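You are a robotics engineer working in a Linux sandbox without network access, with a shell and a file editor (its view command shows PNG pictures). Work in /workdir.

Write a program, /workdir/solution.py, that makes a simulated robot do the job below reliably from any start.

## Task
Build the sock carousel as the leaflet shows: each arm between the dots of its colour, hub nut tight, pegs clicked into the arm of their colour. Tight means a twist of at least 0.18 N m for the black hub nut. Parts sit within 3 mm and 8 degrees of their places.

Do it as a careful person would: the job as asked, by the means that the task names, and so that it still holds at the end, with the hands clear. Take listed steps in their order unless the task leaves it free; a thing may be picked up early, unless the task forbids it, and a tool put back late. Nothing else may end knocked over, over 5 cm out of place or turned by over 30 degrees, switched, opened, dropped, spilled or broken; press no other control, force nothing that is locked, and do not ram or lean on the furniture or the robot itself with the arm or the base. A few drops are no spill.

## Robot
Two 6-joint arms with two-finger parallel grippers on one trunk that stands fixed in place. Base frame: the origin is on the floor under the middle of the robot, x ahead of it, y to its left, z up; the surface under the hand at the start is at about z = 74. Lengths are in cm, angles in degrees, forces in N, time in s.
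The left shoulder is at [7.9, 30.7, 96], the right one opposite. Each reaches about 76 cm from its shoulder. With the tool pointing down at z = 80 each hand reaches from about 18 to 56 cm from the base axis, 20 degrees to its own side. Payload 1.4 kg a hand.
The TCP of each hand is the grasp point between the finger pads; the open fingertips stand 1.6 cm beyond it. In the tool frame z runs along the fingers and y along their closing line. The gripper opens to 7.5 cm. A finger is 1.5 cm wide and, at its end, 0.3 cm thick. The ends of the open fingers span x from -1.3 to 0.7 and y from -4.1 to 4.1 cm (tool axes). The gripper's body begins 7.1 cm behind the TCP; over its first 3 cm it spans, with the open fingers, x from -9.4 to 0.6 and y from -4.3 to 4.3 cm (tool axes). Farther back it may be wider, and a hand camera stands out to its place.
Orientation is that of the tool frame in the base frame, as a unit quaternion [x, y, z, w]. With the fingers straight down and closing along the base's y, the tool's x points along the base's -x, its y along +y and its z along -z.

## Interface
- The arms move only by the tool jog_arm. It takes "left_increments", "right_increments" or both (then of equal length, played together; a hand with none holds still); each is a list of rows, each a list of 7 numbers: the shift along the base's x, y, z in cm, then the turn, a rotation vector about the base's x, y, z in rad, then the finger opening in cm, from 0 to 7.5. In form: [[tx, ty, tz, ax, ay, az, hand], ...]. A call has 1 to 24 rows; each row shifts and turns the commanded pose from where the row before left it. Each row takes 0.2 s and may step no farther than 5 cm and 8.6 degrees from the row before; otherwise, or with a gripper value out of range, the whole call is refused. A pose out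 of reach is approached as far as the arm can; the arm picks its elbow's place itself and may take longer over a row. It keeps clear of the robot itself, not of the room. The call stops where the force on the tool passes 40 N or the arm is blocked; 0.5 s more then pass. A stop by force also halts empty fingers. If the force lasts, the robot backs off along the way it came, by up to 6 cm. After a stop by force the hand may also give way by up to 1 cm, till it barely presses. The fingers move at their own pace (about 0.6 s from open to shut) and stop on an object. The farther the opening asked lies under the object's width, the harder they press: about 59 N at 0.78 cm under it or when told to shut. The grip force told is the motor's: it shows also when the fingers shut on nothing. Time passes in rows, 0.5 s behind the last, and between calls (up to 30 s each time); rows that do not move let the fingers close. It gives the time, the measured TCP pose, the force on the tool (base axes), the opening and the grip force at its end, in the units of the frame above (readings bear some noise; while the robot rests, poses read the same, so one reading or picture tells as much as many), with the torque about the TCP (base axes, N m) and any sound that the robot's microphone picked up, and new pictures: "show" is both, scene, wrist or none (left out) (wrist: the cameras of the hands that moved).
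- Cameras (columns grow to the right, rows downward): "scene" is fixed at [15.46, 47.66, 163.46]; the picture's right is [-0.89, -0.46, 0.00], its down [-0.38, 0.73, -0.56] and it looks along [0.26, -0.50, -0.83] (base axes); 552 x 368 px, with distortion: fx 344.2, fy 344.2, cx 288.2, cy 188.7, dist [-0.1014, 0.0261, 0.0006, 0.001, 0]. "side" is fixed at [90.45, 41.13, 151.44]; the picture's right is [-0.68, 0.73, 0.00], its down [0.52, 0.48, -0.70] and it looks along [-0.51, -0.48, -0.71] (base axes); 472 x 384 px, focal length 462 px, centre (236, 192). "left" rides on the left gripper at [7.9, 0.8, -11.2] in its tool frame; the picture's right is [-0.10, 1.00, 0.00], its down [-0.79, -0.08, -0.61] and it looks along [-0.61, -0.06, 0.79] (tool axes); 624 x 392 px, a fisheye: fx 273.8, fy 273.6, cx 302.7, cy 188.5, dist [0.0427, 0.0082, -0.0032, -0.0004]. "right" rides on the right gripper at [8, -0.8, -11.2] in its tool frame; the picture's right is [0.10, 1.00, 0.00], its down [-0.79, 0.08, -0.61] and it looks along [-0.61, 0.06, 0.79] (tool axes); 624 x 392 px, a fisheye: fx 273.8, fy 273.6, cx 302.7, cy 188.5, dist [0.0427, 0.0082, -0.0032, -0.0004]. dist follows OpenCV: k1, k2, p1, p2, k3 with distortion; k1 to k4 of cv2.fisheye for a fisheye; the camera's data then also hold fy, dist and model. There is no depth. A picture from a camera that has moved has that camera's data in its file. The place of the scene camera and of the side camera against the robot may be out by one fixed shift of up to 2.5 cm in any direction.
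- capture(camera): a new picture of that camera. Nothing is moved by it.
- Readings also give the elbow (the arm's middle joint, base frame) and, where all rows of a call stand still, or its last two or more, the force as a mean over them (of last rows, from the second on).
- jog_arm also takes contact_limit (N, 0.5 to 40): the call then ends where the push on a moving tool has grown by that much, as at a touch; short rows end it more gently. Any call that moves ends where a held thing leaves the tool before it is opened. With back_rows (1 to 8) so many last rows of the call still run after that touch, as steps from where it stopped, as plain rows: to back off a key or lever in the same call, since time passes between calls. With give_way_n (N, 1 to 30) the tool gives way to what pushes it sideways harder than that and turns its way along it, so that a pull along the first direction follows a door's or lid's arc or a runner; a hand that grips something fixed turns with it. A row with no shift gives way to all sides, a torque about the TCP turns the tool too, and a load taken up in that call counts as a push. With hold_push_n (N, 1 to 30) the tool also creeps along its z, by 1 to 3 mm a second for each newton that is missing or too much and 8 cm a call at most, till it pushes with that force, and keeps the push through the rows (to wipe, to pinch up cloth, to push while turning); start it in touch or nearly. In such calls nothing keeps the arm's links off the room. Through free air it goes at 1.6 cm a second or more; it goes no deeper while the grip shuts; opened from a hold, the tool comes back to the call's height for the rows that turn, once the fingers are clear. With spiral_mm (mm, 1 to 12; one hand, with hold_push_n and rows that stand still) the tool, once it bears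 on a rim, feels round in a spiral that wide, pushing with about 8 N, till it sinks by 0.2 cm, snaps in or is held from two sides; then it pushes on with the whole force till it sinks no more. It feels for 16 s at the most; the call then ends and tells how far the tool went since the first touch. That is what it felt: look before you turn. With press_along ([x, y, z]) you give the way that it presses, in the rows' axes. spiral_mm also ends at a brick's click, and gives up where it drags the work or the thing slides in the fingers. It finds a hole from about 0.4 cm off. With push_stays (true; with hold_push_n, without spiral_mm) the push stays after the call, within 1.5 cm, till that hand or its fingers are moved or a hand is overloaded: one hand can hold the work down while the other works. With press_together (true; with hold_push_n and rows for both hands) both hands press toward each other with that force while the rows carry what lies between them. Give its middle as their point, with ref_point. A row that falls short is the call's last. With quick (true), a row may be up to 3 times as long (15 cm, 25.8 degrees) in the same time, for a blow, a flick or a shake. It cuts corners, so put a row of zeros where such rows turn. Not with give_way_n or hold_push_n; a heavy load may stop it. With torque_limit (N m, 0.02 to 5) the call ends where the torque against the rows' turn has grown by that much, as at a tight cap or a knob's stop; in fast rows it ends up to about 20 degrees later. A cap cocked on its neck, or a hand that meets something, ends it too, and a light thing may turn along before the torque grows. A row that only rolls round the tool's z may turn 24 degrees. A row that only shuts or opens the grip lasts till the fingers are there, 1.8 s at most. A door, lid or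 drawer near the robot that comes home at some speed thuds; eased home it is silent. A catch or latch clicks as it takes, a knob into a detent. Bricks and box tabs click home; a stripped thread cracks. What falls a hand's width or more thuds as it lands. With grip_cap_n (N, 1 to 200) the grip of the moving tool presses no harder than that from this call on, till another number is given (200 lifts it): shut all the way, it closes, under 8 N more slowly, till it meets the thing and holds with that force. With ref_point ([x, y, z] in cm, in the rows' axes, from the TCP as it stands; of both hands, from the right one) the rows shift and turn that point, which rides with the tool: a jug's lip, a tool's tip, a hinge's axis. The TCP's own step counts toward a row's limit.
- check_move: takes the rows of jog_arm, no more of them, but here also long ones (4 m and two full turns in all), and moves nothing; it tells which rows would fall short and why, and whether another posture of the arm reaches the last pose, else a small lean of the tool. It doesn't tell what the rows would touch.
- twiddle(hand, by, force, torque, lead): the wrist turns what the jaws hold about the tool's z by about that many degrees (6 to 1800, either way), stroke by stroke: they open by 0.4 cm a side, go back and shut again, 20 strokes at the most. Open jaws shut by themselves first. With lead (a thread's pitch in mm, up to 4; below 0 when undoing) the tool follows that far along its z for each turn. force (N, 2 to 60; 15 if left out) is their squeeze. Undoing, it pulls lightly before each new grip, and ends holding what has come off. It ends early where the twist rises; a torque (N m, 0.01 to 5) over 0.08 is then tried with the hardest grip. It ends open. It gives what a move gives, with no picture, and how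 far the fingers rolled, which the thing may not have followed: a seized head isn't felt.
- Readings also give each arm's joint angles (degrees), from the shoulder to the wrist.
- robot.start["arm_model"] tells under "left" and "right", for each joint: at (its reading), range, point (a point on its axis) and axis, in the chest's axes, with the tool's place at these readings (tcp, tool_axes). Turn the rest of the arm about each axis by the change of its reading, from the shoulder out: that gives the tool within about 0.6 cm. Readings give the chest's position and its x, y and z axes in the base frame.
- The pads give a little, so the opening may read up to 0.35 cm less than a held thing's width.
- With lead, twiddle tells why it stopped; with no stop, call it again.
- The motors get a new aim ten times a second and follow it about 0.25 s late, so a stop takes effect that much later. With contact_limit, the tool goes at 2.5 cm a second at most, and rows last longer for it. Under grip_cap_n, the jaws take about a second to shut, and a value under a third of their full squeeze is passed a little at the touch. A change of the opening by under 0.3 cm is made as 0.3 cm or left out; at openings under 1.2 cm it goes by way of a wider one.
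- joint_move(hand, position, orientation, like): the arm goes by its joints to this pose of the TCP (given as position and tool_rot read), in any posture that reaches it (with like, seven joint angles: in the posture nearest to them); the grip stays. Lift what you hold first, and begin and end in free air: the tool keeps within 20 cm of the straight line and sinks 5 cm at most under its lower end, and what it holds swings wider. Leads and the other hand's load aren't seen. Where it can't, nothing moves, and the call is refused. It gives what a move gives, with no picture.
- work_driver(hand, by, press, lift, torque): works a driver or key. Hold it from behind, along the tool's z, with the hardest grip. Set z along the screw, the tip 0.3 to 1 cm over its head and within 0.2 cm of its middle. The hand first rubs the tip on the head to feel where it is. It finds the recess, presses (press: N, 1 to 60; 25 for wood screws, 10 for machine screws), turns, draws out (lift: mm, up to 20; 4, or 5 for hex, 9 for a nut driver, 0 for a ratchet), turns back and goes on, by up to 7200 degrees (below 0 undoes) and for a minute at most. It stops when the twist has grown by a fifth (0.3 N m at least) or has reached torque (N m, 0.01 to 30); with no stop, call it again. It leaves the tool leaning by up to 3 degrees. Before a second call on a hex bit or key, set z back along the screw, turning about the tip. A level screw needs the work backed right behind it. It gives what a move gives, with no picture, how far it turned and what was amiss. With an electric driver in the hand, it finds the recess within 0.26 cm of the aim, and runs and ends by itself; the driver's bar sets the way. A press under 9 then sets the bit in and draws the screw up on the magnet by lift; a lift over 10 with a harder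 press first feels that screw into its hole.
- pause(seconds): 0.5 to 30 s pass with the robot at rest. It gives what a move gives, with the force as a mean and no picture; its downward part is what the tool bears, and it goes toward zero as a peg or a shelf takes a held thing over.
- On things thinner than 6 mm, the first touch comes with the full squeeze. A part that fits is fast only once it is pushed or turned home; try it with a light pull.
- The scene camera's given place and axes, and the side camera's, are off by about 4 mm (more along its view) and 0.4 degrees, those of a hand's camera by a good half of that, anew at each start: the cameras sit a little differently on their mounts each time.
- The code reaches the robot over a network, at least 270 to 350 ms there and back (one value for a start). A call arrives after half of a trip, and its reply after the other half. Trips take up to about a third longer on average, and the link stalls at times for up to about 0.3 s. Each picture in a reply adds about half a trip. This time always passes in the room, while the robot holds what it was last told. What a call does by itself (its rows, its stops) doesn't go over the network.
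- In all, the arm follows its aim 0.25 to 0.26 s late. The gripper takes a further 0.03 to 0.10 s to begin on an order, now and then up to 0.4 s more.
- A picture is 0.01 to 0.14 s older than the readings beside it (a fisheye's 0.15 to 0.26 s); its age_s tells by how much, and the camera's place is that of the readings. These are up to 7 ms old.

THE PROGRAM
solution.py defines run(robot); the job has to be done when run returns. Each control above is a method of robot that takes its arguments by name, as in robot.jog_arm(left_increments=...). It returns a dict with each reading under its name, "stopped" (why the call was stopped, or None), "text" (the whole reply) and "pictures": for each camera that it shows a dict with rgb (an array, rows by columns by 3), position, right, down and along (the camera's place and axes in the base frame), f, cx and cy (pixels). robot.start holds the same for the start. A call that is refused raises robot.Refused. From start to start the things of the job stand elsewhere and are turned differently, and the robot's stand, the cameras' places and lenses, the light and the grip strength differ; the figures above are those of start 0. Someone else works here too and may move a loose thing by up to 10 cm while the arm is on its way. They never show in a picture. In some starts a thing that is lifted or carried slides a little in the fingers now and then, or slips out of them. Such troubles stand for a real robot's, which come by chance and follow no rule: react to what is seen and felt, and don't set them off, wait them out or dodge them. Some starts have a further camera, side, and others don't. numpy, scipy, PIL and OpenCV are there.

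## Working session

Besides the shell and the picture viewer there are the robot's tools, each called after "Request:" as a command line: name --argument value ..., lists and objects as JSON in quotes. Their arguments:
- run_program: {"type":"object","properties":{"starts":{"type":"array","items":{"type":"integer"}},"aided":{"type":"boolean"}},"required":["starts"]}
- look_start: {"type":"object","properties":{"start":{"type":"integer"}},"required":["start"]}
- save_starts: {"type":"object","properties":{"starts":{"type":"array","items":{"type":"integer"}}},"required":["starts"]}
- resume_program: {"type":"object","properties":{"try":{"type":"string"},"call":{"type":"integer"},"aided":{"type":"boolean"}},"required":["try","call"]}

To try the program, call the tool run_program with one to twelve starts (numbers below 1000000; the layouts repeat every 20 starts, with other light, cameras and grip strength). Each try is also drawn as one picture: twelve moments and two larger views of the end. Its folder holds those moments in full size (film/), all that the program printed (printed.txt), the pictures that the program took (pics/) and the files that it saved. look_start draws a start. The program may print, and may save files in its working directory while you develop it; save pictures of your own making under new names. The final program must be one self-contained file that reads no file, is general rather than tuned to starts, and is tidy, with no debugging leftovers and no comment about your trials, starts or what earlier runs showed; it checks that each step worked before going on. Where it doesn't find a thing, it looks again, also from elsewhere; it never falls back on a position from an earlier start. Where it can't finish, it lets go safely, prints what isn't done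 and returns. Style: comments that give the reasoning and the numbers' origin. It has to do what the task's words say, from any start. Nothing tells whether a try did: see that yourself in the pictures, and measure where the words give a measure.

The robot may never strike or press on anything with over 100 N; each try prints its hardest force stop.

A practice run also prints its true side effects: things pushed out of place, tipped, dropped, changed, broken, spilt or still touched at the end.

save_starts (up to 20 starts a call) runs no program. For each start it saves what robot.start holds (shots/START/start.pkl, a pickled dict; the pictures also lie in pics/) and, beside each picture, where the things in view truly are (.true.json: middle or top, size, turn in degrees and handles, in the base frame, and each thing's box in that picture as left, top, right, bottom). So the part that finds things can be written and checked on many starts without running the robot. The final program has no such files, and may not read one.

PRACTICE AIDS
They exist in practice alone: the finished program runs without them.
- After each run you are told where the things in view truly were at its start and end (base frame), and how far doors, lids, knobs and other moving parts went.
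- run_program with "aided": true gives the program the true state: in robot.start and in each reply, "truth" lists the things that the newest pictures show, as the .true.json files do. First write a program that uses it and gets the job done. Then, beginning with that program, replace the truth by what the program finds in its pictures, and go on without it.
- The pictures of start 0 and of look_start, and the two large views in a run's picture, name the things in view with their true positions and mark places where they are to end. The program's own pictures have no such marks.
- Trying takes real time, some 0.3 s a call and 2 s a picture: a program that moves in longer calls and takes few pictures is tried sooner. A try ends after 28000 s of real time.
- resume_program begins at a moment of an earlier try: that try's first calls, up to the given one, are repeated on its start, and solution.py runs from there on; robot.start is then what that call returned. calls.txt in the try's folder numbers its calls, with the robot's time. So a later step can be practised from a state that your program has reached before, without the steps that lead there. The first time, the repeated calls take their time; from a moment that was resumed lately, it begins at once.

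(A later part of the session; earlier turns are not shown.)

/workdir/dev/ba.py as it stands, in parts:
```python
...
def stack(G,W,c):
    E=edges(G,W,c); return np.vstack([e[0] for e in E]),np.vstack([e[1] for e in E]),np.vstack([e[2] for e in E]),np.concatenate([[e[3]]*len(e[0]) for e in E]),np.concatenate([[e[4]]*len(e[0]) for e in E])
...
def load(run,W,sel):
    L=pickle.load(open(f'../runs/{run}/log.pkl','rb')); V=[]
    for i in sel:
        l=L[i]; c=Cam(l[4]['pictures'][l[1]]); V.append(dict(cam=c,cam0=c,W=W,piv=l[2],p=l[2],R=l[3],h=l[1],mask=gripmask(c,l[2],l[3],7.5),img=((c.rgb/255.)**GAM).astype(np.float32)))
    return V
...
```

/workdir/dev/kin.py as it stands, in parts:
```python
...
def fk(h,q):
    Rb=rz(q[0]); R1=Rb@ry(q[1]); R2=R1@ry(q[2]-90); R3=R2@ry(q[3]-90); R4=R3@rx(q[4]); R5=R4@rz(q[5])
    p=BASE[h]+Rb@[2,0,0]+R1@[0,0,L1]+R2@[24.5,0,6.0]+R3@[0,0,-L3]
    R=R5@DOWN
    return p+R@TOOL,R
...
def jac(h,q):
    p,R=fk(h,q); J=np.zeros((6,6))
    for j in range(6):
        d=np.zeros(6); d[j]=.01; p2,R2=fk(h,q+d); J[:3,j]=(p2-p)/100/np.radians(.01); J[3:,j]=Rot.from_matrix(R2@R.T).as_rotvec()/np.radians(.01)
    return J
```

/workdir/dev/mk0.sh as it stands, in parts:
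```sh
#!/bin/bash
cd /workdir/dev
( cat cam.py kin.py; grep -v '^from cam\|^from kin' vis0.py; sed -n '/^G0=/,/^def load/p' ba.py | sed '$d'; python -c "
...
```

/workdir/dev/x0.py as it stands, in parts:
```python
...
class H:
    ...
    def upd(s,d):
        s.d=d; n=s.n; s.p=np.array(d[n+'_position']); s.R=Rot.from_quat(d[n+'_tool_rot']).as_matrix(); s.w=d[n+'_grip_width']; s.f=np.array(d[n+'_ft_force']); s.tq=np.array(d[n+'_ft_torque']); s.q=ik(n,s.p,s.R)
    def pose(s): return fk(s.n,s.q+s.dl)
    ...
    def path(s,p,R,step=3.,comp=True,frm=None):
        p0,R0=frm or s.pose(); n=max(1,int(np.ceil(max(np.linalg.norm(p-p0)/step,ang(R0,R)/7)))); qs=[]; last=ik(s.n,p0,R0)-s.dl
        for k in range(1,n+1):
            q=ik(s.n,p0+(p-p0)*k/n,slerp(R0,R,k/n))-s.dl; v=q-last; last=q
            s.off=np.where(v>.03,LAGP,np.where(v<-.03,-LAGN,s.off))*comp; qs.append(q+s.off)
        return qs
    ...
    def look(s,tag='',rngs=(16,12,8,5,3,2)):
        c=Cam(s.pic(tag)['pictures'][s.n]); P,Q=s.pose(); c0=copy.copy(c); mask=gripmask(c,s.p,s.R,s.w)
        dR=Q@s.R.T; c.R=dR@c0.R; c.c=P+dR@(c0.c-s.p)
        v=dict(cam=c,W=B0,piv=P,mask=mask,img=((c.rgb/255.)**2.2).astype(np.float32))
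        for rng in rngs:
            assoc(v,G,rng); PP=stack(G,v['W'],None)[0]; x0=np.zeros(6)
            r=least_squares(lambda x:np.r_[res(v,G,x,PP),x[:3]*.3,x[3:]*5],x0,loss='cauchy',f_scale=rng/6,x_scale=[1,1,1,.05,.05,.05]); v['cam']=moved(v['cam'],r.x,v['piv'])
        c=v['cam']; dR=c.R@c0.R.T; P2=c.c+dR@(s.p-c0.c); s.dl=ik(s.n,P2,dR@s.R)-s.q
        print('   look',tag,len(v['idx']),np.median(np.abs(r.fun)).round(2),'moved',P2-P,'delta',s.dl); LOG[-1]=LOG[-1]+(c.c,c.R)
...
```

View /tmp/a.png

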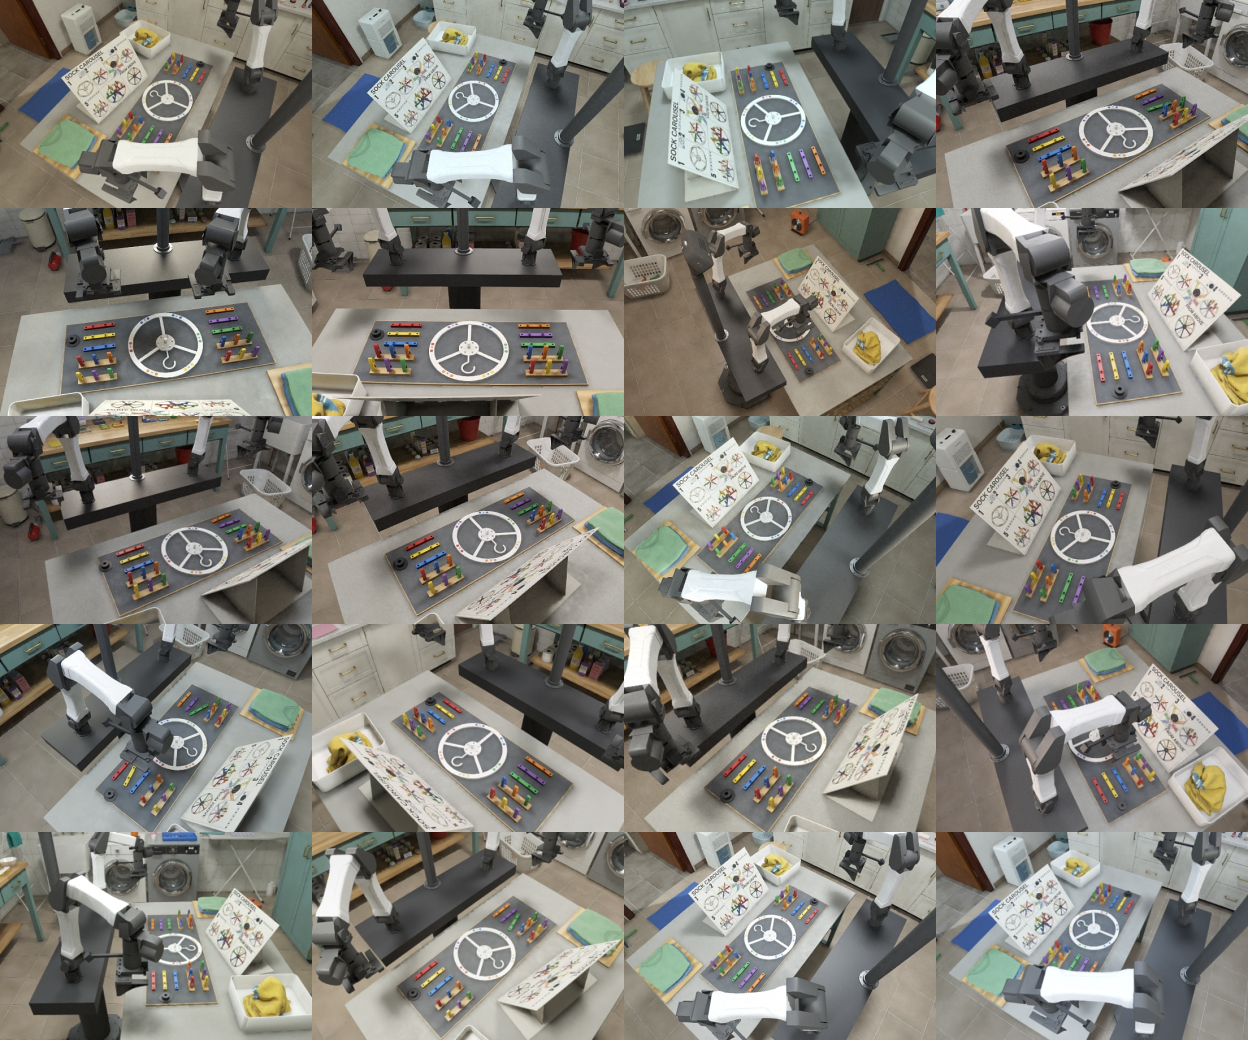

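View /tmp/b.png

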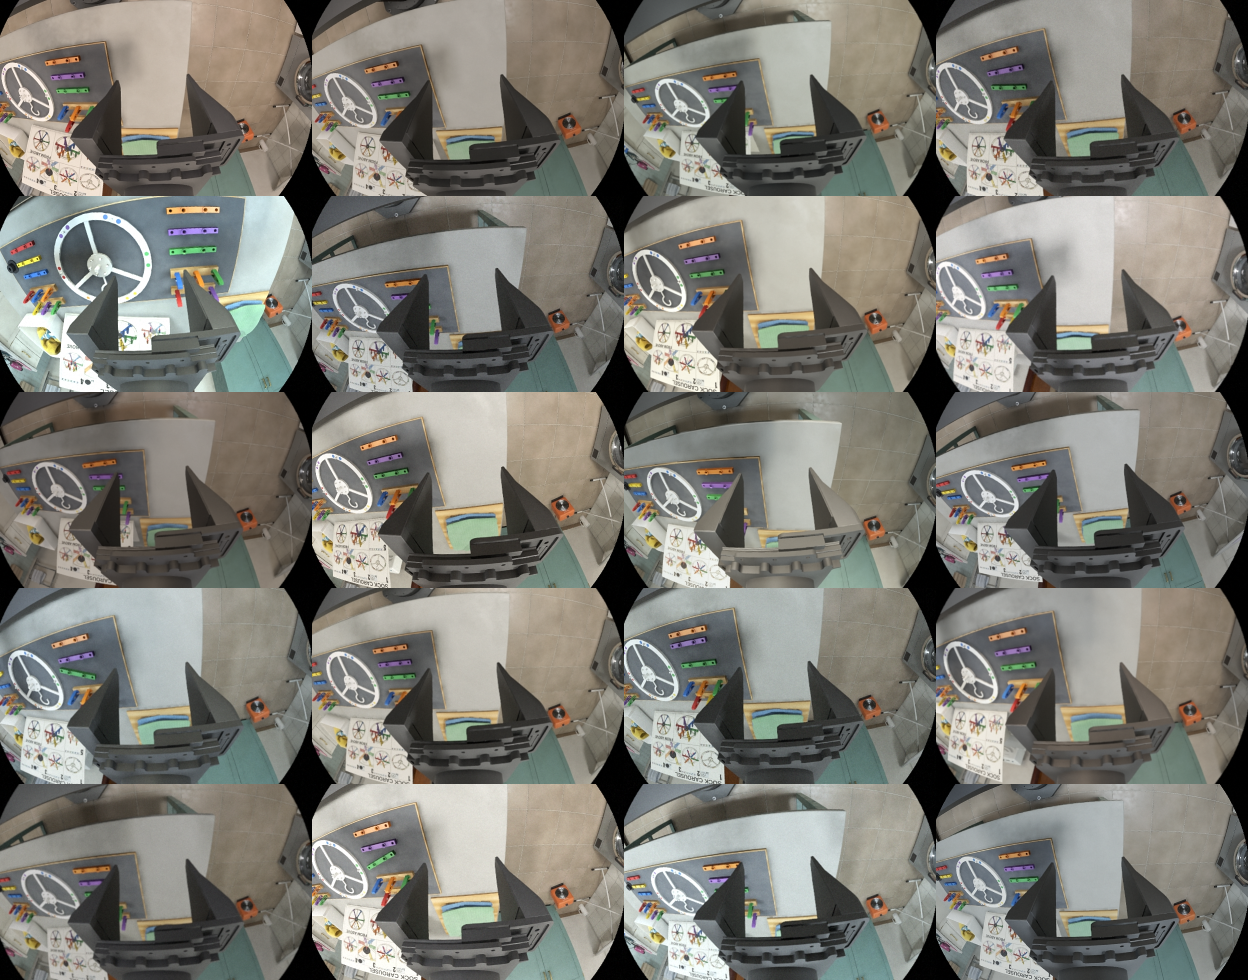

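```bash
mkdir -p /workdir/dev/src; cd /workdir/dev/src
cat > p1.py <<'E'
"""Builds the sock carousel: six arms, the hub nut, six inner pegs, six outer pegs.

The arms' readings are off by centimetres while the parts fit within a millimetre or
two, so every fine move is steered by the camera of the working hand. A model of the
kit is fitted to the edges in each picture, which tells where the hand, the wheel and
the held part lie against one another.

Lengths are in cm and angles in degrees. A frame is a 4 x 4 matrix. Sizes of the kit
and of the gripper are measured from pictures.
"""
import itertools
import math

import cv2
import numpy as np
from scipy.optimize import linear_sum_assignment
from scipy.spatial.transform import Rotation


class Trouble(Exception):
    """A step did not work out."""


# ------------------------------------------------------------------------- frames

UP = np.array([0.0, 0.0, 1.0])
DOWN = np.diag([-1.0, 1.0, -1.0, 1.0])  # the tool pointing down, closing along y


def turn(axis, angle):
    """The frame turned about x (0), y (1) or z (2)."""
    cos, sin = math.cos(math.radians(angle)), math.sin(math.radians(angle))
    i, j = (axis + 1) % 3, (axis + 2) % 3
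    frame = np.eye(4)
    frame[i, i], frame[i, j], frame[j, i], frame[j, j] = cos, -sin, sin, cos
    return frame


def at(x=0.0, y=0.0, z=0.0, yaw=0.0):
    frame = turn(2, yaw)
    frame[:3, 3] = x, y, z
    return frame


def pointing(yaw, lean):
    """The tool pointing down, its fingers leaning forward in the direction yaw."""
    return turn(2, yaw) @ turn(1, -lean) @ DOWN


def inverse(frame):
    return np.linalg.inv(frame)


def carry(frame, points):
    return np.asarray(points, float) @ frame[:3, :3].T + frame[:3, 3]


def screw(twist):
    """The frame for a shift and a rotation vector."""
    frame = at(*twist[:3])
    frame[:3, :3] = Rotation.from_rotvec(twist[3:], degrees=True).as_matrix()
    return frame


def gap(start, end):
    """The shift and the rotation vector that take one frame to another."""
    rotation = Rotation.from_matrix(end[:3, :3] @ start[:3, :3].T)
    return np.r_[end[:3, 3] - start[:3, 3], rotation.as_rotvec(degrees=True)]


def nudged(frame, twist):
    """A frame shifted, and turned about its own origin, in the outer axes."""
    moved = screw(twist) @ at(*-frame[:3, 3]) @ frame
    return at(*frame[:3, 3]) @ moved


def heading(frame):
    return math.degrees(math.atan2(frame[1, 0], frame[0, 0]))


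def wrapped(angle):
    return (angle + 180) % 360 - 180


def spokes(angles):
    """Level unit vectors at these angles."""
    angles = np.radians(angles)
    return np.stack([np.cos(angles), np.sin(angles), 0 * angles], -1)


# --------------------------------------------------------------------- kinematics

# The joints from robot.start["arm_model"]: pan, shoulder, elbow, and the wrist's pitch,
# side and roll. Each has its offset from the one before, its axis and its zero.
CHAIN = [((0, 0, 0), 2, 0), ((2, 0, 0), 1, 0), ((0, 0, 26.4), 1, -90),
         ((24.5, 0, 6), 1, -90), ((0, 0, -7.4), 0, 0), ((0, 0, 0), 2, 0)]
WRIST_TO_TOOL = DOWN @ at(4.4, 0, 16.63)
UPPER_ARM, FOREARM = 26.4, math.hypot(24.5, 6)
STRAIGHT = math.degrees(math.atan2(6, 24.5))  # the elbow's angle at full stretch
# The joints' ranges, less room for the friction and push offsets.
LOWEST = np.array([-100, -60, 30, -82, -80, -108])
HIGHEST = np.array([100, 110, 162, 82, 80, 108])


def joint_frames(joints):
    frames = [np.eye(4)]
    for (offset, axis, zero), angle in zip(CHAIN, joints):
        frames.append(frames[-1] @ at(*offset) @ turn(axis, angle + zero))
    return frames[1:]


def tool_at(joints):
    """The tool's frame, seen from the arm's root."""
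    return joint_frames(joints)[-1] @ WRIST_TO_TOOL


def joints_for(tool):
    """The elbow-up joint angles for a tool frame, or None if it is too far."""
    wrist = tool @ inverse(WRIST_TO_TOOL)
    pan = math.degrees(math.atan2(wrist[1, 3], wrist[0, 3]))
    wrist = turn(2, -pan) @ wrist
    pitch = math.atan2(wrist[0, 2], wrist[2, 2])
    side = -math.asin(max(-1.0, min(1.0, wrist[1, 2])))
    roll = math.atan2(wrist[1, 0], wrist[1, 1])
    out = wrist[0, 3] - 2 + 7.4 * math.sin(pitch)
    up = wrist[2, 3] + 7.4 * math.cos(pitch)
    span = math.hypot(out, up)
    if not 5 < span < UPPER_ARM + FOREARM:
        return None
    rise = math.acos((span ** 2 + UPPER_ARM ** 2 - FOREARM ** 2) / (2 * span * UPPER_ARM))
    bend = math.acos((span ** 2 - UPPER_ARM ** 2 - FOREARM ** 2) / (2 * UPPER_ARM * FOREARM))
    shoulder = math.degrees(math.atan2(out, up) - rise)
    elbow = math.degrees(bend) + STRAIGHT
    return np.array([pan, shoulder, elbow, math.degrees(pitch) - shoulder - elbow + 180,
                     math.degrees(side), math.degrees(roll)])


def jacobian(joints):
    """The tool's shift (cm) and turn (degrees) for a degree of each joint."""
    frames = joint_frames(joints)
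    tool = (frames[-1] @ WRIST_TO_TOOL)[:3, 3]
    axes = np.array([frame[:3, link[1]] for frame, link in zip(frames, CHAIN)])
    levers = tool - np.array([frame[:3, 3] for frame in frames])
    return np.vstack([np.radians(np.cross(axes, levers)).T, axes.T])


E
cat > p2.py <<'E'
# ------------------------------------------------------------------------ the kit

MAT = 74.88  # the height of the board's mat, on which everything lies
# Each colour's hue, and how far from it a hue still counts as that colour.
HUES = {"red": (0, 14), "orange": (25, 11), "yellow": (50, 12), "green": (125, 40),
        "blue": (215, 25), "purple": (275, 30), "wood": (34, 14)}
TINTS = [*HUES, "white", "dark"]
LOOKALIKES = [{"wood", "orange"}, {"wood", "yellow"}]
# Where each colour's pair of dots lies round the wheel.
BEARINGS = {"green": 90, "yellow": 30, "orange": -30, "red": -90, "purple": -150, "blue": 150}

RIM_TOP, PIN_TOP, STUD_TOP = 0.81, 1.82, 4.3  # over the mat
RIM_PIN, HUB_PIN = 13.2, 2.6  # from the wheel's middle
ARM_HEIGHT, COLLAR_TOP, HOLE, SOCKET = 1.2, 1.5, 5.3, 2.5
NUT_HEIGHT = 2.0
PEG_FOOT = 0.5  # a latched peg's foot, over the underside of its arm
RACKS = list(itertools.product((5.0, 11.0), (-25.7, 25.7)))  # on the board
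RACK_PITCH, RACKED_FOOT = 5.2, 0.22


class Shape:
    """Edges to look for in pictures, and boxes that hide things or can be hit.

    An edge point has a place, a tangent, the normals of its two faces, a tint and a
    flag. It shows as an outline where just one of the faces looks at the camera.
    """

    def __init__(self):
        self.edges = np.zeros((0, 14))
        self.boxes, self.halves = np.zeros((0, 4, 4)), np.zeros((0, 3))

    def add(self, points, tangent, first, second, tint, mark=False):
        columns = np.broadcast_arrays(points, tangent, first, second)
        labels = np.tile([TINTS.index(tint), mark], (len(points), 1))
        self.edges = np.vstack([self.edges, np.hstack([*columns, labels])])

    def line(self, start, end, first, second, tint, step, mark=False):
        length = np.linalg.norm(end - start)
        count = max(round(length / step), 1)
        tangent = (end - start) / length
        along = 0.1 + (np.arange(count) + 0.5) / count * (length - 0.2)  # not at corners
        self.add(start + np.outer(along, tangent), tangent, first, second, tint, mark)

    def circle(self, middle, radius, count, tint, facing=1, mark=False):
        """The top edge of a disc, or of a hole (facing -1); a mark always shows."""
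        out = spokes((np.arange(count) + 0.5) * 360 / count)
        self.add(middle + radius * out, np.cross(UP, out), UP, facing * out, tint, mark)

    def prism(self, corners, rise, tint, step):
        """A convex polygon, counterclockwise about rise, swept along rise."""
        corners, rise = np.array(corners, float), np.array(rise, float)
        axis = rise / np.linalg.norm(rise)
        following = np.roll(corners, -1, 0)
        sides = np.cross(following - corners, axis)
        sides /= np.linalg.norm(sides, axis=1)[:, None]
        for i, (start, end) in enumerate(zip(corners, following)):
            self.line(start, end, -axis, sides[i], tint, step)
            self.line(start + rise, end + rise, axis, sides[i], tint, step)
            self.line(start, start + rise, sides[i - 1], sides[i], tint, step)

    def box(self, foot, length, width, height):
        """A box that stands on the frame foot."""
        self.boxes = np.concatenate([self.boxes, [foot @ at(z=height / 2)]])
        self.halves = np.vstack([self.halves, np.array([length, width, height]) / 2])


def rectangle(length, width):
    return np.array([[1, 1, 0], [-1, 1, 0], [-1, -1, 0], [1, -1, 0]]) * [length / 2, width / 2, 0]


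def board_shape():
    shape = Shape()
    corners = rectangle(29.2, 76.4)
    for start, end, out in zip(corners, np.roll(corners, -1, 0), spokes([90, 180, 270, 0])):
        shape.line(start, end, UP, out, "dark", 1.5, mark=True)
    shape.box(at(z=-5), 200, 200, 5)
    return shape


def rack_shape():
    shape = Shape()
    shape.prism(rectangle(2.4, 14.0), 1.2 * UP, "wood", 1.0)
    shape.box(at(), 2.4, 14.0, 1.2)
    return shape


def wheel_shape():
    shape = Shape()
    shape.circle(RIM_TOP * UP, 14.18, 144, "white")
    shape.circle(RIM_TOP * UP, 12.43, 120, "white", facing=-1)
    shape.circle(0.76 * UP, 3.58, 36, "white")
    for bearing, side in itertools.product((60, 180, 300), (90, -90)):
        along, out = spokes([bearing, bearing + side])
        start = 0.58 * out + 0.47 * UP
        shape.line(start + 4.2 * along, start + 11.5 * along, UP, out, "white", 0.7)
    for colour, bearing in BEARINGS.items():
        for side in (1.62, -1.62):
            dot = carry(turn(2, bearing), [RIM_PIN, side, RIM_TOP])
            shape.circle(dot, 0.6, 8, colour, mark=True)
        for radius in (HUB_PIN, RIM_PIN):
            shape.box(turn(2, bearing) @ at(radius), 0.5, 0.5, PIN_TOP)
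    for bearing in range(0, 360, 30):
        shape.box(turn(2, bearing) @ at(13.3), 1.8, 7.2, RIM_TOP)
    shape.box(at(), 6.4, 6.4, RIM_TOP)
    shape.box(at(), 1.0, 1.0, STUD_TOP)
    return shape


def arm_shape(colour):
    """Its origin is the middle of its underside."""
    shape = Shape()
    shape.prism(rectangle(12.2, 1.38), ARM_HEIGHT * UP, colour, 0.4)
    x, z = shape.edges[:, 0], shape.edges[:, 2]
    by_collar = (np.abs(np.abs(x) - SOCKET) < 1.1) & (z > 1)  # collars break the outline
    shape.edges = shape.edges[~by_collar]
    shape.box(at(), 12.2, 1.4, ARM_HEIGHT)
    for x in (SOCKET, -SOCKET):
        shape.box(at(x), 1.2, 1.2, COLLAR_TOP)
    return shape


def peg_shape(colour):
    """Its origin is the tip of its foot; its flat faces look along y."""
    shape = Shape()
    half = [(0.92, 1.65), (0.58, 6.4), (0.3, 7.2)]
    profile = [(-x, -0.55, z) for x, z in half] + [(x, -0.55, z) for x, z in half[::-1]]
    shape.prism(profile, (0, 1.1, 0), colour, 0.3)
    x, z = shape.edges[:, 0], shape.edges[:, 2]
    shape.edges = shape.edges[(z > 1.7) | (np.abs(x) > 0.9)]  # it is open between the legs
    shape.box(at(z=1.65), 1.7, 1.1, 5.55)
    shape.box(at(z=0.9), 1.1, 1.1, 0.75)
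    return shape


def nut_shape():
    """Its origin is the middle of its underside."""
    shape = Shape()
    shape.circle(NUT_HEIGHT * UP, 0.575, 16, "dark", mark=True)
    shape.circle(0.3 * UP, 2.75, 32, "dark")
    for yaw in (0, 45):
        shape.box(at(yaw=yaw), 4.4, 4.4, 0.3)
    shape.box(at(), 3.0, 3.0, NUT_HEIGHT)
    return shape


def slack(shift=(0, 0, 0), tilt=(0, 0, 0), pivot=(0, 0, 0)):
    """How far a body is likely to lie from its anchor: shifts, and turns about a pivot."""
    spread = np.diag([*shift, *tilt]).astype(float)
    spread[:3, 3:] = np.radians(np.cross(pivot, spread[3:, 3:])).T
    return spread


FIXED = slack()
LOOSE = slack((0.3, 0.3, 0), (0, 0, 2))  # may have been brushed since it was last seen
ROUGH = slack((0.7, 0.7, 0), (0, 0, 6))  # just found by a search on a coarse grid
UPRIGHT = slack((0.04, 0.04, 0), (1.5, 1.5, 12))  # a peg standing in a hole
PINNED = slack((0.07, 0.07, 0), (0, 0, 0.7))  # an arm has a millimetre's play on its pins


class Body:
    """A thing in the scene. It lies near an anchor that is fixed to its parent."""

    def __init__(self, kind, tint, shape):
        self.kind, self.tint, self.shape = kind, tint, shape
        self.put(at(), FIXED)

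    def __str__(self):
        return f"{self.tint} {self.kind}" if self.tint in BEARINGS else self.kind

    def put(self, anchor, spread, parent=None):
        self.anchor, self.spread, self.parent = anchor, spread, parent
        self.offset = np.zeros(6)  # from the anchor, in units of the spread

    def local(self):
        return self.anchor @ screw(self.spread @ self.offset)

    def frame(self):
        return self.parent.frame() @ self.local() if self.parent else self.local()

    def lineage(self):
        return [self] + (self.parent.lineage() if self.parent else [])


class Boxes:
    """The boxes of some bodies, as they lie now."""

    def __init__(self, bodies):
        frames = np.concatenate([body.frame() @ body.shape.boxes for body in bodies])
        self.middles, self.axes = frames[:, :3, 3], frames[:, :3, :3]
        self.halves = np.vstack([body.shape.halves for body in bodies])
        self.owners = np.repeat(range(len(bodies)), [len(body.shape.boxes) for body in bodies])

    def distance(self, points):
        """From each point to the nearest box."""
        inside = (points[None] - self.middles[:, None]) @ self.axes
        beyond = np.maximum(np.abs(inside) - self.halves[:, None], 0)
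        return np.sqrt((beyond ** 2).sum(-1).min(0))

    def hits(self, eye, rays, margin):
        """How far along each unit ray it enters each box; infinite where it misses."""
        start = (eye - self.middles)[:, None] @ self.axes
        slope = rays @ self.axes + 1e-9
        width = (self.halves[:, None] + margin) / np.abs(slope)
        enter, leave = (-start / slope - width).max(-1), (-start / slope + width).min(-1)
        return np.where((enter < leave) & (enter > 0), enter, np.inf).T


E
cat > p3.py <<'E'
# ------------------------------------------------------------------------- vision

# Convex pieces of a shut finger and of the gripper's body, in the tool frame.
FINGER_END = [(0.75, 0, 1.75), (0.75, 0.3, 1.75), (-1, 0, 1.75), (-1, 0.3, 1.75),
              (0.7, 0.8, -1), (-4.6, 0, -4.1)]
FINGER_ROOT = [(0.75, 0, 1.75), (0.7, 0.8, -1), (0.7, 2.5, -4.8), (0.9, 2.5, -6.6),
               (0.9, 0, -6.6), (-4.6, 0, -4.1), (-4.6, 2.5, -4.8), (-6, 0, -6.6), (-6, 2.5, -6.6)]
PALM = list(itertools.product((0.7, -9), (-5, -2.5, 0, 2.5, 5), (-6.1, -13)))
EDGE_ERROR = 0.6  # px; generous, since neighbouring edge points err alike


def sample(image, pixels):
    pixels = pixels.astype(np.float32)
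    return cv2.remap(image, pixels[..., 0], pixels[..., 1], cv2.INTER_LINEAR,
                     borderMode=cv2.BORDER_REPLICATE)


class Outline:
    """The edge points of some bodies that a view should show."""

    def __init__(self, view, bodies, scene):
        eye = view.frame()[:3, 3]
        self.owner = np.repeat(range(len(bodies)), [len(body.shape.edges) for body in bodies])
        edges = np.vstack([body.shape.edges for body in bodies])
        self.local, self.tint = edges[:, :3], edges[:, 12].astype(int)
        frames = np.array([body.frame() for body in bodies])[self.owner]
        turned = edges[:, :12].reshape(-1, 4, 3) @ frames[:, :3, :3].transpose(0, 2, 1)
        self.points, tangent = turned[:, 0] + frames[:, :3, 3], turned[:, 1]
        first, second = turned[:, 2], turned[:, 3]
        self.pixels = view.project(self.points)
        across = (view.project(self.points + 0.01 * tangent) - self.pixels)[:, ::-1] * [1, -1]
        out = np.where(edges[:, 13:] > 0, second, first + second)
        out = view.project(self.points + 0.01 * out) - self.pixels
        self.normals = across / np.linalg.norm(across, axis=1)[:, None]
        self.normals *= np.sign((out * across).sum(1))[:, None]

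        sight = eye - self.points
        outline = (first * sight).sum(1) * (second * sight).sum(1) < 0
        near = np.linalg.norm(sight, axis=1) < 48  # farther off, a part is under 8 px wide
        self.keep((outline | (edges[:, 13] > 0)) & near & view.shows(self.pixels))
        self.keep(self.unhidden(eye, bodies, scene))

    def keep(self, chosen):
        for name in ("owner", "local", "tint", "points", "pixels", "normals"):
            setattr(self, name, getattr(self, name)[chosen])

    def unhidden(self, eye, bodies, scene):
        """Which points have nothing before them, and nothing of their tint behind."""
        boxes = Boxes(scene)
        depth = np.linalg.norm(self.points - eye, axis=1)[:, None]
        hits = boxes.hits(eye, (self.points - eye) / depth, 0.1)
        other = np.array([[a is not b for b in scene] for a in bodies])
        alike = np.array([[b.tint == tint or {b.tint, tint} in LOOKALIKES for b in scene]
                          for tint in TINTS])
        before = (hits < depth - 0.45) & (boxes.middles[:, 2] > MAT)
        behind = np.isfinite(hits) & alike[self.tint][:, boxes.owners]
        return ~((before | behind) & other[self.owner][:, boxes.owners]).any(1)


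class View:
    """A picture by a hand's camera. The hand's frame is one of the things fitted."""

    def __init__(self, picture, hand):
        self.hand = hand
        self.focal = np.array([picture["f"], picture["fy"]])
        self.centre = np.array([picture["cx"], picture["cy"]])
        self.distortion = picture["dist"]
        camera = at(*picture["position"])
        axes = np.transpose([picture["right"], picture["down"], picture["along"]])
        camera[:3, :3] = Rotation.from_matrix(axes).as_matrix()
        self.mount = inverse(hand.reading) @ camera
        rgb = np.asarray(picture["rgb"], np.float32) / 255
        self.size = np.array(rgb.shape[1::-1])
        self.light = rgb ** 2.2  # blur mixes light, not pixel values
        self.free = self.free_pixels()
        self.maps = self.tint_maps(rgb)
        self.expected, self.confirmed = {}, {}

    def frame(self):
        return self.hand.frame() @ self.mount

    def project(self, points):
        x, y, z = np.moveaxis(carry(inverse(self.frame()), points), -1, 0)
        radius = np.hypot(x, y) + 1e-9
        angle = np.arctan2(radius, z)
        bent = angle * np.polyval([*self.distortion[::-1], 1], np.minimum(angle, 1.5) ** 2)
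        return np.stack([x, y], -1) * (bent / radius)[..., None] * self.focal + self.centre

    def free_pixels(self):
        """Where the picture shows neither the gripper nor the lens's dark corners."""
        free = np.zeros(self.size[::-1], np.uint8)
        cv2.circle(free, self.centre.round().astype(int), 290, 1, -1)
        free[[0, -1]] = 0
        pieces = [PALM] + [(np.array(piece) + [0, self.hand.width / 2, 0]) * [1, side, 1]
                           for piece in (FINGER_END, FINGER_ROOT) for side in (1, -1)]
        for piece in pieces:
            pixels = self.project(carry(self.hand.frame(), piece)).round().astype(np.int32)
            cv2.fillConvexPoly(free, cv2.convexHull(pixels), 0)
        return cv2.erode(free, cv2.getStructuringElement(cv2.MORPH_ELLIPSE, (11, 11))) > 0

    def shows(self, pixels):
        spot = np.clip(pixels.round(), 0, self.size - 1).astype(int)
        return self.free[spot[..., 1], spot[..., 0]]

    def tint_maps(self, rgb):
        """For each tint, a map that steps down by about 1 where a thing of that tint ends."""
        # Mat, table and wheel are grey and fill most of the view, which gives the cast.
        usable = rgb[self.free & (rgb.max(-1) < 0.96)][::7] + 0.01
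        rgb = rgb / np.median(usable / usable.mean(1, keepdims=True), 0)
        hue, saturation, _ = cv2.split(cv2.cvtColor(rgb, cv2.COLOR_RGB2HSV))
        vivid = np.clip((saturation - 0.1) / 0.25, 0, 1)  # glare leaves tops as pale as 0.25
        maps = [vivid * np.clip(1.5 - np.abs(wrapped(hue - middle)) / width, 0, 1)
                for middle, width in HUES.values()]
        return np.array(maps + [np.log(rgb.min(-1) + 0.04), -np.log(rgb.mean(-1) + 0.04)])

    def tinted(self, tints, pixels, maps=None):
        """Each row of pixels, looked up in the map of its tint."""
        maps = self.maps if maps is None else maps
        pixels = np.clip(pixels, 0, self.size - 1)
        pixels[..., 1] += np.asarray(tints)[:, None] * self.size[1]
        return sample(maps.reshape(-1, self.size[0]), pixels)

    def find_edges(self, outline, reach):
        """How far out along its normal each point's edge lies, and whether there is one."""
        def along(offsets):
            return outline.pixels[:, None] + offsets[..., None] * outline.normals[:, None]

        offsets = np.arange(-reach - 2, reach + 2.1, 0.5)
        profile = self.tinted(outline.tint, along(offsets))
        steps = (profile[:, :-8] + profile[:, 1:-7] - profile[:, 7:-1] - profile[:, 8:]) / 2
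        offsets = offsets[4:-4]
        best = np.argmax(steps * (1 - 0.3 * (offsets / reach) ** 2), 1)
        found, offset = steps[np.arange(len(best)), best] > 0.3, offsets[best]
        # The share of the inner colour across the blur places the edge within a pixel.
        window = np.linspace(-2.5, 2.5, 11)
        for _ in range(2):
            profile = sample(self.light, along(offset[:, None] + window))
            profile = profile - profile[:, -1:]
            share = (profile * profile[:, :1]).sum(-1)
            share /= share[:, :1] + 1e-9
            offset = offset + np.clip(share.sum(1) / 2 - 2.75, -1.5, 1.5)
        return offset, found

    def align(self, bodies, scene):
        """Shift the hand sideways to where the outlines best meet the picture."""
        outline = Outline(self, bodies, scene)
        outline.keep(slice(None, None, 2))
        if not len(outline.points):
            return
        steps = np.arange(-2.4, 2.5, 0.3)
        shifts = np.array(list(itertools.product(steps, steps, [0])))
        pixels = self.project(outline.points[:, None] - shifts)
        blurred = np.array([cv2.GaussianBlur(layer, None, 2) for layer in self.maps])
        inner, outer = (self.tinted(outline.tint, pixels + side * outline.normals[:, None], blurred)
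                        for side in (-3, 3))
        score = (np.clip(inner - outer, 0, 0.7) * self.shows(pixels)).sum(0)
        best = shifts[np.argmax(score * (1 - 0.02 * (shifts ** 2).sum(1)))]
        self.hand.put(at(*best) @ self.hand.frame(), self.hand.spread)

    def fit(self, bodies, scene, reaches=(10, 6, 3, 2)):
        """Move the hand and the bodies, each within its slack, onto the picture's edges."""
        for reach in reaches:
            outline = Outline(self, bodies, scene)
            self.expected = {body: (outline.owner == i).sum() for i, body in enumerate(bodies)}
            self.confirmed = dict.fromkeys(bodies, 0)
            if not len(outline.points):
                return
            offset, found = self.find_edges(outline, reach)
            outline.pixels = outline.pixels + offset[:, None] * outline.normals
            outline.keep(found)
            for _ in range(3):
                misses = self.improve(outline, bodies, reach / 5)
            for owner in outline.owner[np.abs(misses) < 1]:
                self.confirmed[bodies[owner]] += 1

    def improve(self, outline, bodies, softness):
        """One Gauss-Newton step; edges that miss by over softness count little."""
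        movable = list(dict.fromkeys(link for body in [self.hand, *bodies]
                                     for link in body.lineage() if link.spread.any()))
        frames = np.array([body.frame() for body in bodies])[outline.owner]
        points = (frames[:, :3, :3] @ outline.local[..., None])[..., 0] + frames[:, :3, 3]
        probes = self.project(points[:, None] + 0.01 * np.eye(4)[:, 1:])
        probes = ((probes - outline.pixels[:, None]) * outline.normals[:, None]).sum(-1)
        misses, slope = probes[:, 0], (probes[:, 1:] - probes[:, :1]) / 0.01
        columns = []
        for link in movable:
            frame = link.frame()
            moment = np.radians(np.cross(points - frame[:3, 3], slope))
            effect = np.hstack([slope @ frame[:3, :3], moment @ frame[:3, :3]]) @ link.spread
            # The camera rides on the hand, so the hand's move shifts all but what it holds.
            rides = np.array([link in body.lineage() for body in bodies], float)
            columns.append(effect * (rides[outline.owner, None] - (link is self.hand)))
        matrix = np.hstack(columns)
        weighted = matrix.T / (1 + (misses / softness) ** 2) / max(EDGE_ERROR, softness) ** 2
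        offsets = np.concatenate([link.offset for link in movable])
        offsets -= np.linalg.solve(weighted @ matrix + np.eye(len(offsets)),
                                   weighted @ misses + offsets)
        for link, offset in zip(movable, offsets.reshape(-1, 6)):
            link.offset = offset
        return misses

    def support(self, *bodies):
        """The share of these bodies' outlines that the last fit found in the picture."""
        expected = sum(self.expected.get(body, 0) for body in bodies)
        return sum(self.confirmed.get(body, 0) for body in bodies) / max(expected, 1)

    def search(self, probes, height, yaws, cell, area, hidden=None):
        """Slide a pattern over a level plane; gives its best frame and score.

        probes lists (tint, points, weight): the score sums weight times the mean of the
        tint's map at the points. area is a frame with half a length and width about it.
        """
        middle, half_x, half_y = area
        radius = math.ceil(max(np.linalg.norm(p, axis=1).max() for _, p, _ in probes) / cell)
        xs, ys = (np.arange(-half - radius * cell, half + radius * cell, cell)
                  for half in (half_x, half_y))
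        grid = np.stack(np.meshgrid(xs, ys, height, indexing="ij"), -1)[:, :, 0]
        pixels = self.project(carry(middle, grid))
        seen = self.shows(pixels)
        if hidden is not None:
            seen &= sample(hidden, pixels) == 0
        layers = {}
        for tint in {tint for tint, _, _ in probes}:
            layer = sample(self.maps[TINTS.index(tint)], pixels)
            layers[tint] = np.where(seen, layer, np.median(layer))
        best = at(), -np.inf
        for yaw in yaws:
            score = 0
            for tint, points, weight in probes:
                kernel = np.zeros((2 * radius + 1,) * 2, np.float32)
                cells = (carry(turn(2, yaw), points) / cell).round().astype(int) + radius
                np.add.at(kernel, (cells[:, 0], cells[:, 1]), weight / len(points))
                score = score + cv2.filter2D(layers[tint], -1, kernel)
            score = score[radius:-radius, radius:-radius]
            i, j = np.unravel_index(np.argmax(score), score.shape)
            if score[i, j] > best[1]:
                best = middle @ at(xs[i + radius], ys[j + radius], 0, yaw), score[i, j]
        return best


def ring(radius):
    return radius * spokes(np.arange(0, 360, 5))


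def border(length, width):
    corners = rectangle(length, width)
    return np.vstack([np.linspace(a, b, math.ceil(np.linalg.norm(b - a) / 0.3), endpoint=False)
                      for a, b in zip(corners, np.roll(corners, -1, 0))])


E
cat > p4.py <<'E'
class Kit:
    """The model of the board, the wheel and the parts, and the searches that fill it."""

    def __init__(self):
        self.wheel = Body("wheel", "white", wheel_shape())
        self.board = Body("board", "mat", board_shape())
        self.racks = [Body("rack", "wood", rack_shape()) for _ in RACKS]
        self.arms = {colour: Body("arm", colour, arm_shape(colour)) for colour in BEARINGS}
        self.pegs = [Body("peg", colour, peg_shape(colour)) for colour in 2 * list(BEARINGS)]
        self.nut = Body("nut", "dark", nut_shape())
        self.known = []  # the bodies whose places are known

    def learn(self, *bodies):
        self.known += [body for body in bodies if body not in self.known]

    def forget(self, body):
        self.known = [other for other in self.known if other is not body]

    def on_board(self, margin=8.0):
        """The area to search for a part: the board and the table just round it."""
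        return self.board.frame(), 14.6 + margin, 38.2 + margin

    def keep_fit(self, view):
        """What lies loose and was seen well is next expected where it lies now."""
        for body in self.known:
            if body.parent is None and body.spread.any():
                if view.support(body) > 0.4:
                    body.put(body.local(), LOOSE)
                body.offset = np.zeros(6)

    def find_wheel(self, view):
        """Find the wheel afresh. It fixes the frame for both hands, so once it is
        known the hand is moved to it, not it to the hand."""
        wheel, hand = self.wheel, view.hand
        rim = [("white", ring(13.3), 1), ("white", ring(11.0), -0.5), ("white", ring(15.6), -0.5)]
        found, _ = view.search(rim, RIM_TOP, [0], 0.4, (at(45, 0, MAT), 22, 32))
        dots = [(colour, carry(turn(2, bearing), np.vstack([ring(0.7) + [RIM_PIN, side, 0]
                                                            for side in (1.62, -1.62)])), 1)
                for colour, bearing in BEARINGS.items()]
        found, _ = view.search(dots, RIM_TOP, range(0, 360, 4), 0.4, (found, 1.3, 1.3))
        if wheel not in self.known:
            wheel.put(found, LOOSE)
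        hand.put(wheel.frame() @ inverse(found) @ hand.frame(), slack((2, 2, 2), (5, 5, 5)))
        wheel.put(wheel.frame(), FIXED)
        self.learn(wheel)
        view.fit([wheel], self.known, (16, 12, 8, 5, 3, 2))
        wheel.put(wheel.frame(), LOOSE)
        return view.expected[wheel] > 100 and view.support(wheel) > 0.6

    def find_board(self, view):
        """The mat is dark on a light table. Its racks are on the side away from the robot."""
        mat = [("dark", border(27.6, 74.8), 1), ("dark", border(31.2, 78.4), -1)]
        middle = at(*self.wheel.frame()[:3, 3])
        found, _ = view.search(mat, 0, range(-90, 90, 3), 0.6, (middle, 11, 11))
        self.board.put(found, ROUGH)
        self.learn(self.board, *self.racks)
        for rack, (x, y) in zip(self.racks, RACKS):
            rack.put(at(x, y), slack((0.05, 0.05, 0), (0, 0, 0.3)), self.board)
        self.wheel.put(self.wheel.frame(), FIXED)
        view.fit(self.known, self.known)
        self.wheel.put(self.wheel.frame(), LOOSE)
        self.board.put(self.board.frame(), FIXED)
        if view.support(self.board) < 0.5:
            self.known = [self.wheel]
        return self.board in self.known

    def read_racks(self, view, side):
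        """Each side's two racks hold one peg of each colour; match colours to holes."""
        pegs = self.pegs[:6] if side < 0 else self.pegs[6:]
        holes = [(rack, at(0, y, RACKED_FOOT)) for rack in self.racks
                 if rack.anchor[1, 3] * side > 0 for y in (-RACK_PITCH, 0, RACK_PITCH)]
        axis = np.outer(np.linspace(2.5, 6.8, 12), UP)
        shares = []
        for rack, hole in holes:
            pixels = view.project(carry(rack.frame() @ hole, axis))
            shares.append([(sample(view.maps[TINTS.index(peg.tint)], pixels[None])
                            * view.shows(pixels)).mean() for peg in pegs])
        for i, j in zip(*linear_sum_assignment(shares, maximize=True)):
            if shares[i][j] > 0.3 and pegs[j] not in self.known:
                pegs[j].put(holes[i][1], UPRIGHT, holes[i][0])
                self.learn(pegs[j])

    def covered(self, view, tints):
        """The pixels that show known parts of these tints."""
        mask = np.zeros(view.size[::-1], np.uint8)
        signs = np.array(list(itertools.product((1, -1), repeat=3)))
        for body in self.known:
            if body.tint in tints:
                for box, half in zip(body.frame() @ body.shape.boxes, body.shape.halves):
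                    pixels = view.project(carry(box, signs * (half + 0.3)))
                    cv2.fillConvexPoly(mask, cv2.convexHull(pixels.round().astype(np.int32)), 1)
        return mask

    def try_place(self, view, part, frame, spread=ROUGH):
        """Take a place that a search gave only if the part's outline fits there."""
        hand = view.hand
        hand_spread = hand.spread
        hand.put(hand.frame(), FIXED)
        part.put(frame, spread)
        view.fit([part], self.known + [part], (6, 4, 3, 2))
        hand.put(hand.frame(), hand_spread)
        part.put(part.frame(), LOOSE)
        if view.expected[part] >= 12 and view.support(part) > (0.3 if part is self.nut else 0.55):
            self.learn(part)
        return part in self.known

    def find_arm(self, view, arm):
        bar = [(arm.tint, border(11.4, 0.6), 1), (arm.tint, border(13.8, 3.4), -1)]
        hidden = self.covered(view, (arm.tint, "wood"))
        found, score = view.search(bar, 0.8, range(0, 180, 5), 0.3, self.on_board(), hidden)
        return score > 0.45 and self.try_place(view, arm, found)

    def find_nut(self, view):
        """Its body hardly stands out from the mat, but its bore is the blackest spot."""
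        bore = [("dark", ring(0.25), 1), ("dark", ring(1.1), -0.6), ("dark", ring(3.8), -0.4)]
        hidden = self.covered(view, (*HUES, "white"))
        found, score = view.search(bore, NUT_HEIGHT, [0], 0.15, self.on_board(4), hidden)
        return score > 0.5 and self.try_place(view, self.nut, found)


E
cat p1.py p2.py p3.py p4.py > /tmp/vv.py; cat > /tmp/t2.py <<'E'
import sys,time,pickle; sys.path[:0]=['/tmp','/workdir/dev']
from vv import *
import kin
from PIL import Image
np.set_printoptions(precision=2,suppress=True,linewidth=170)
q=np.array([20,30,80,10,-20,50.]); p,R=kin.fk('right',q); F=at(6,-30,96)@tool_at(q); print(np.abs(F[:3,3]-p).max(),np.abs(F[:3,:3]-R).max(),joints_for(tool_at(q)))
print(np.abs(jacobian(q)[:3]-kin.jac('right',q)[:3]*100*np.pi/180).max())
class FH(Body):
    def __init__(s,p,R,w): Body.__init__(s,'hand','dark',Shape()); s.reading=at(*p); s.reading[:3,:3]=R; s.width=w; s.put(s.reading,slack((1,1,1),(2,2,2)))
def draw(v,bodies,S=2):
    im=cv2.resize((v.light**(1/2.2)*255).astype(np.uint8),None,fx=S,fy=S,interpolation=cv2.INTER_CUBIC); o=Outline(v,bodies,bodies); off,f=v.find_edges(o,2)
    for p,n,e,k in zip(o.pixels,o.normals,off,f):
        a=(p+.5)*S-.5; a=tuple(np.round(a).astype(int))
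        cv2.circle(im,a,1,(0,255,255) if k and abs(e)<1 else (255,0,255),-1)
    return im
ims=[]
for run,i,side in (('006_start9',0,-1),('008_start9',10,1)):
    l=pickle.load(open(f'/workdir/runs/{run}/log.pkl','rb'))[i]; h=FH(l[2],l[3],l[5]); t=time.time(); v=View(l[4]['pictures'][l[1]],h); K=Kit(); print('view',time.time()-t)
    print(K.find_wheel(v),v.support(K.wheel),K.wheel.frame()[:3,3],heading(K.wheel.frame()),time.time()-t)
    print(K.find_board(v),v.support(K.board),[v.support(r) for r in K.racks],K.board.frame()[:3,3],heading(K.board.frame()),time.time()-t)
    K.read_racks(v,1);K.read_racks(v,-1)
    for a in K.arms.values(): print(a,K.find_arm(v,a),v.support(a),(inverse(K.board.frame())@a.frame())[:3,3],time.time()-t)
    print(K.find_nut(v),v.support(K.nut),(inverse(K.board.frame())@K.nut.frame())[:3,3],time.time()-t)
    v.align(K.known,K.known); v.fit(K.known,K.known); print([(str(b),v.confirmed[b],int(v.expected[b])) for b in K.known],time.time()-t)
    ims.append(draw(v,K.known))
Image.fromarray(np.vstack(ims)).save('/tmp/a.png')
E
python /tmp/t2.py
```

```text
1.4210854715202004e-14 3.3306690738754696e-16 [ 20.  30.  80.  10. -20.  50.]
8.734307967231403e-05
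view 0.0925443172454834
True 0.9509433962264151 [40.1  -5.7  74.88] 0.0 0.5785701274871826
True 0.9166666666666666 [np.float64(0.7419354838709677), 0.0, np.float64(0.6111111111111112), 0.0] [40.06 -6.03 74.88] -0.03983711296048011 0.881650447845459
green arm True 0.9285714285714286 [-1.48 25.33  0.  ] 1.114532232284546
yellow arm True 0.9180327868852459 [ -6.35 -24.78   0.  ] 1.3524978160858154
orange arm False 0.5 [-11.46  23.42   0.  ] 1.5871076583862305
red arm False 0.0 [-40.06   6.01 -74.88] 1.8179821968078613
purple arm True 0.9411764705882353 [-6.46 25.33  0.  ] 2.056432008743286
blue arm True 0.6065573770491803 [ -1.13 -24.85   0.  ] 2.2952561378479004
True 0.47058823529411764 [ -6.46 -35.12   0.  ] 2.356398820877075
[('wheel', 253, 265), ('board', 28, 43), ('rack', 21, 25), ('rack', 0, 0), ('rack', 9, 11), ('rack', 0, 0), ('blue peg', 37, 38), ('orange peg', 0, 0), ('green peg', 0, 0), ('red peg', 6, 6), ('yellow peg', 0, 0), ('purple peg', 0, 0), ('red peg', 47, 48), ('blue peg', 47, 48), ('yellow peg', 37, 37), ('green arm', 13, 14), ('yellow arm', 60, 61), ('purple arm', 16, 17), ('blue arm', 37, 61), ('nut', 16, 34)] 2.4546735286712646
view 0.0729987621307373
False 0.17365269461077845 [44.9  30.3  74.88] 28.0 0.5558834075927734
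False 0.16129032258064516 [np.float64(0.0), 0.0, np.float64(0.0), 0.0] [48.29 23.41 74.88] 88.98211610552679 0.8626306056976318
green arm False 0.3404255319148936 [5.69 5.97 0.  ] 1.0848209857940674
yellow arm False 0.39344262295081966 [ 3.35 -4.4   0.  ] 1.3144400119781494
orange arm False 0.1111111111111111 [-0.57  5.33  0.  ] 1.5501482486724854
red arm False 0.47058823529411764 [-2.83 -5.29  0.  ] 1.7769451141357422
purple arm False 0.36 [ 6.55 -1.38  0.  ] 2.003305196762085
blue arm False 0.41379310344827586 [14.32 -9.29  0.  ] 2.2317981719970703
True 0.36363636363636365 [ 6.98 -2.97  0.  ] 2.2789523601531982
[('wheel', 27, 168), ('nut', 11, 33)] 2.301043748855591
```

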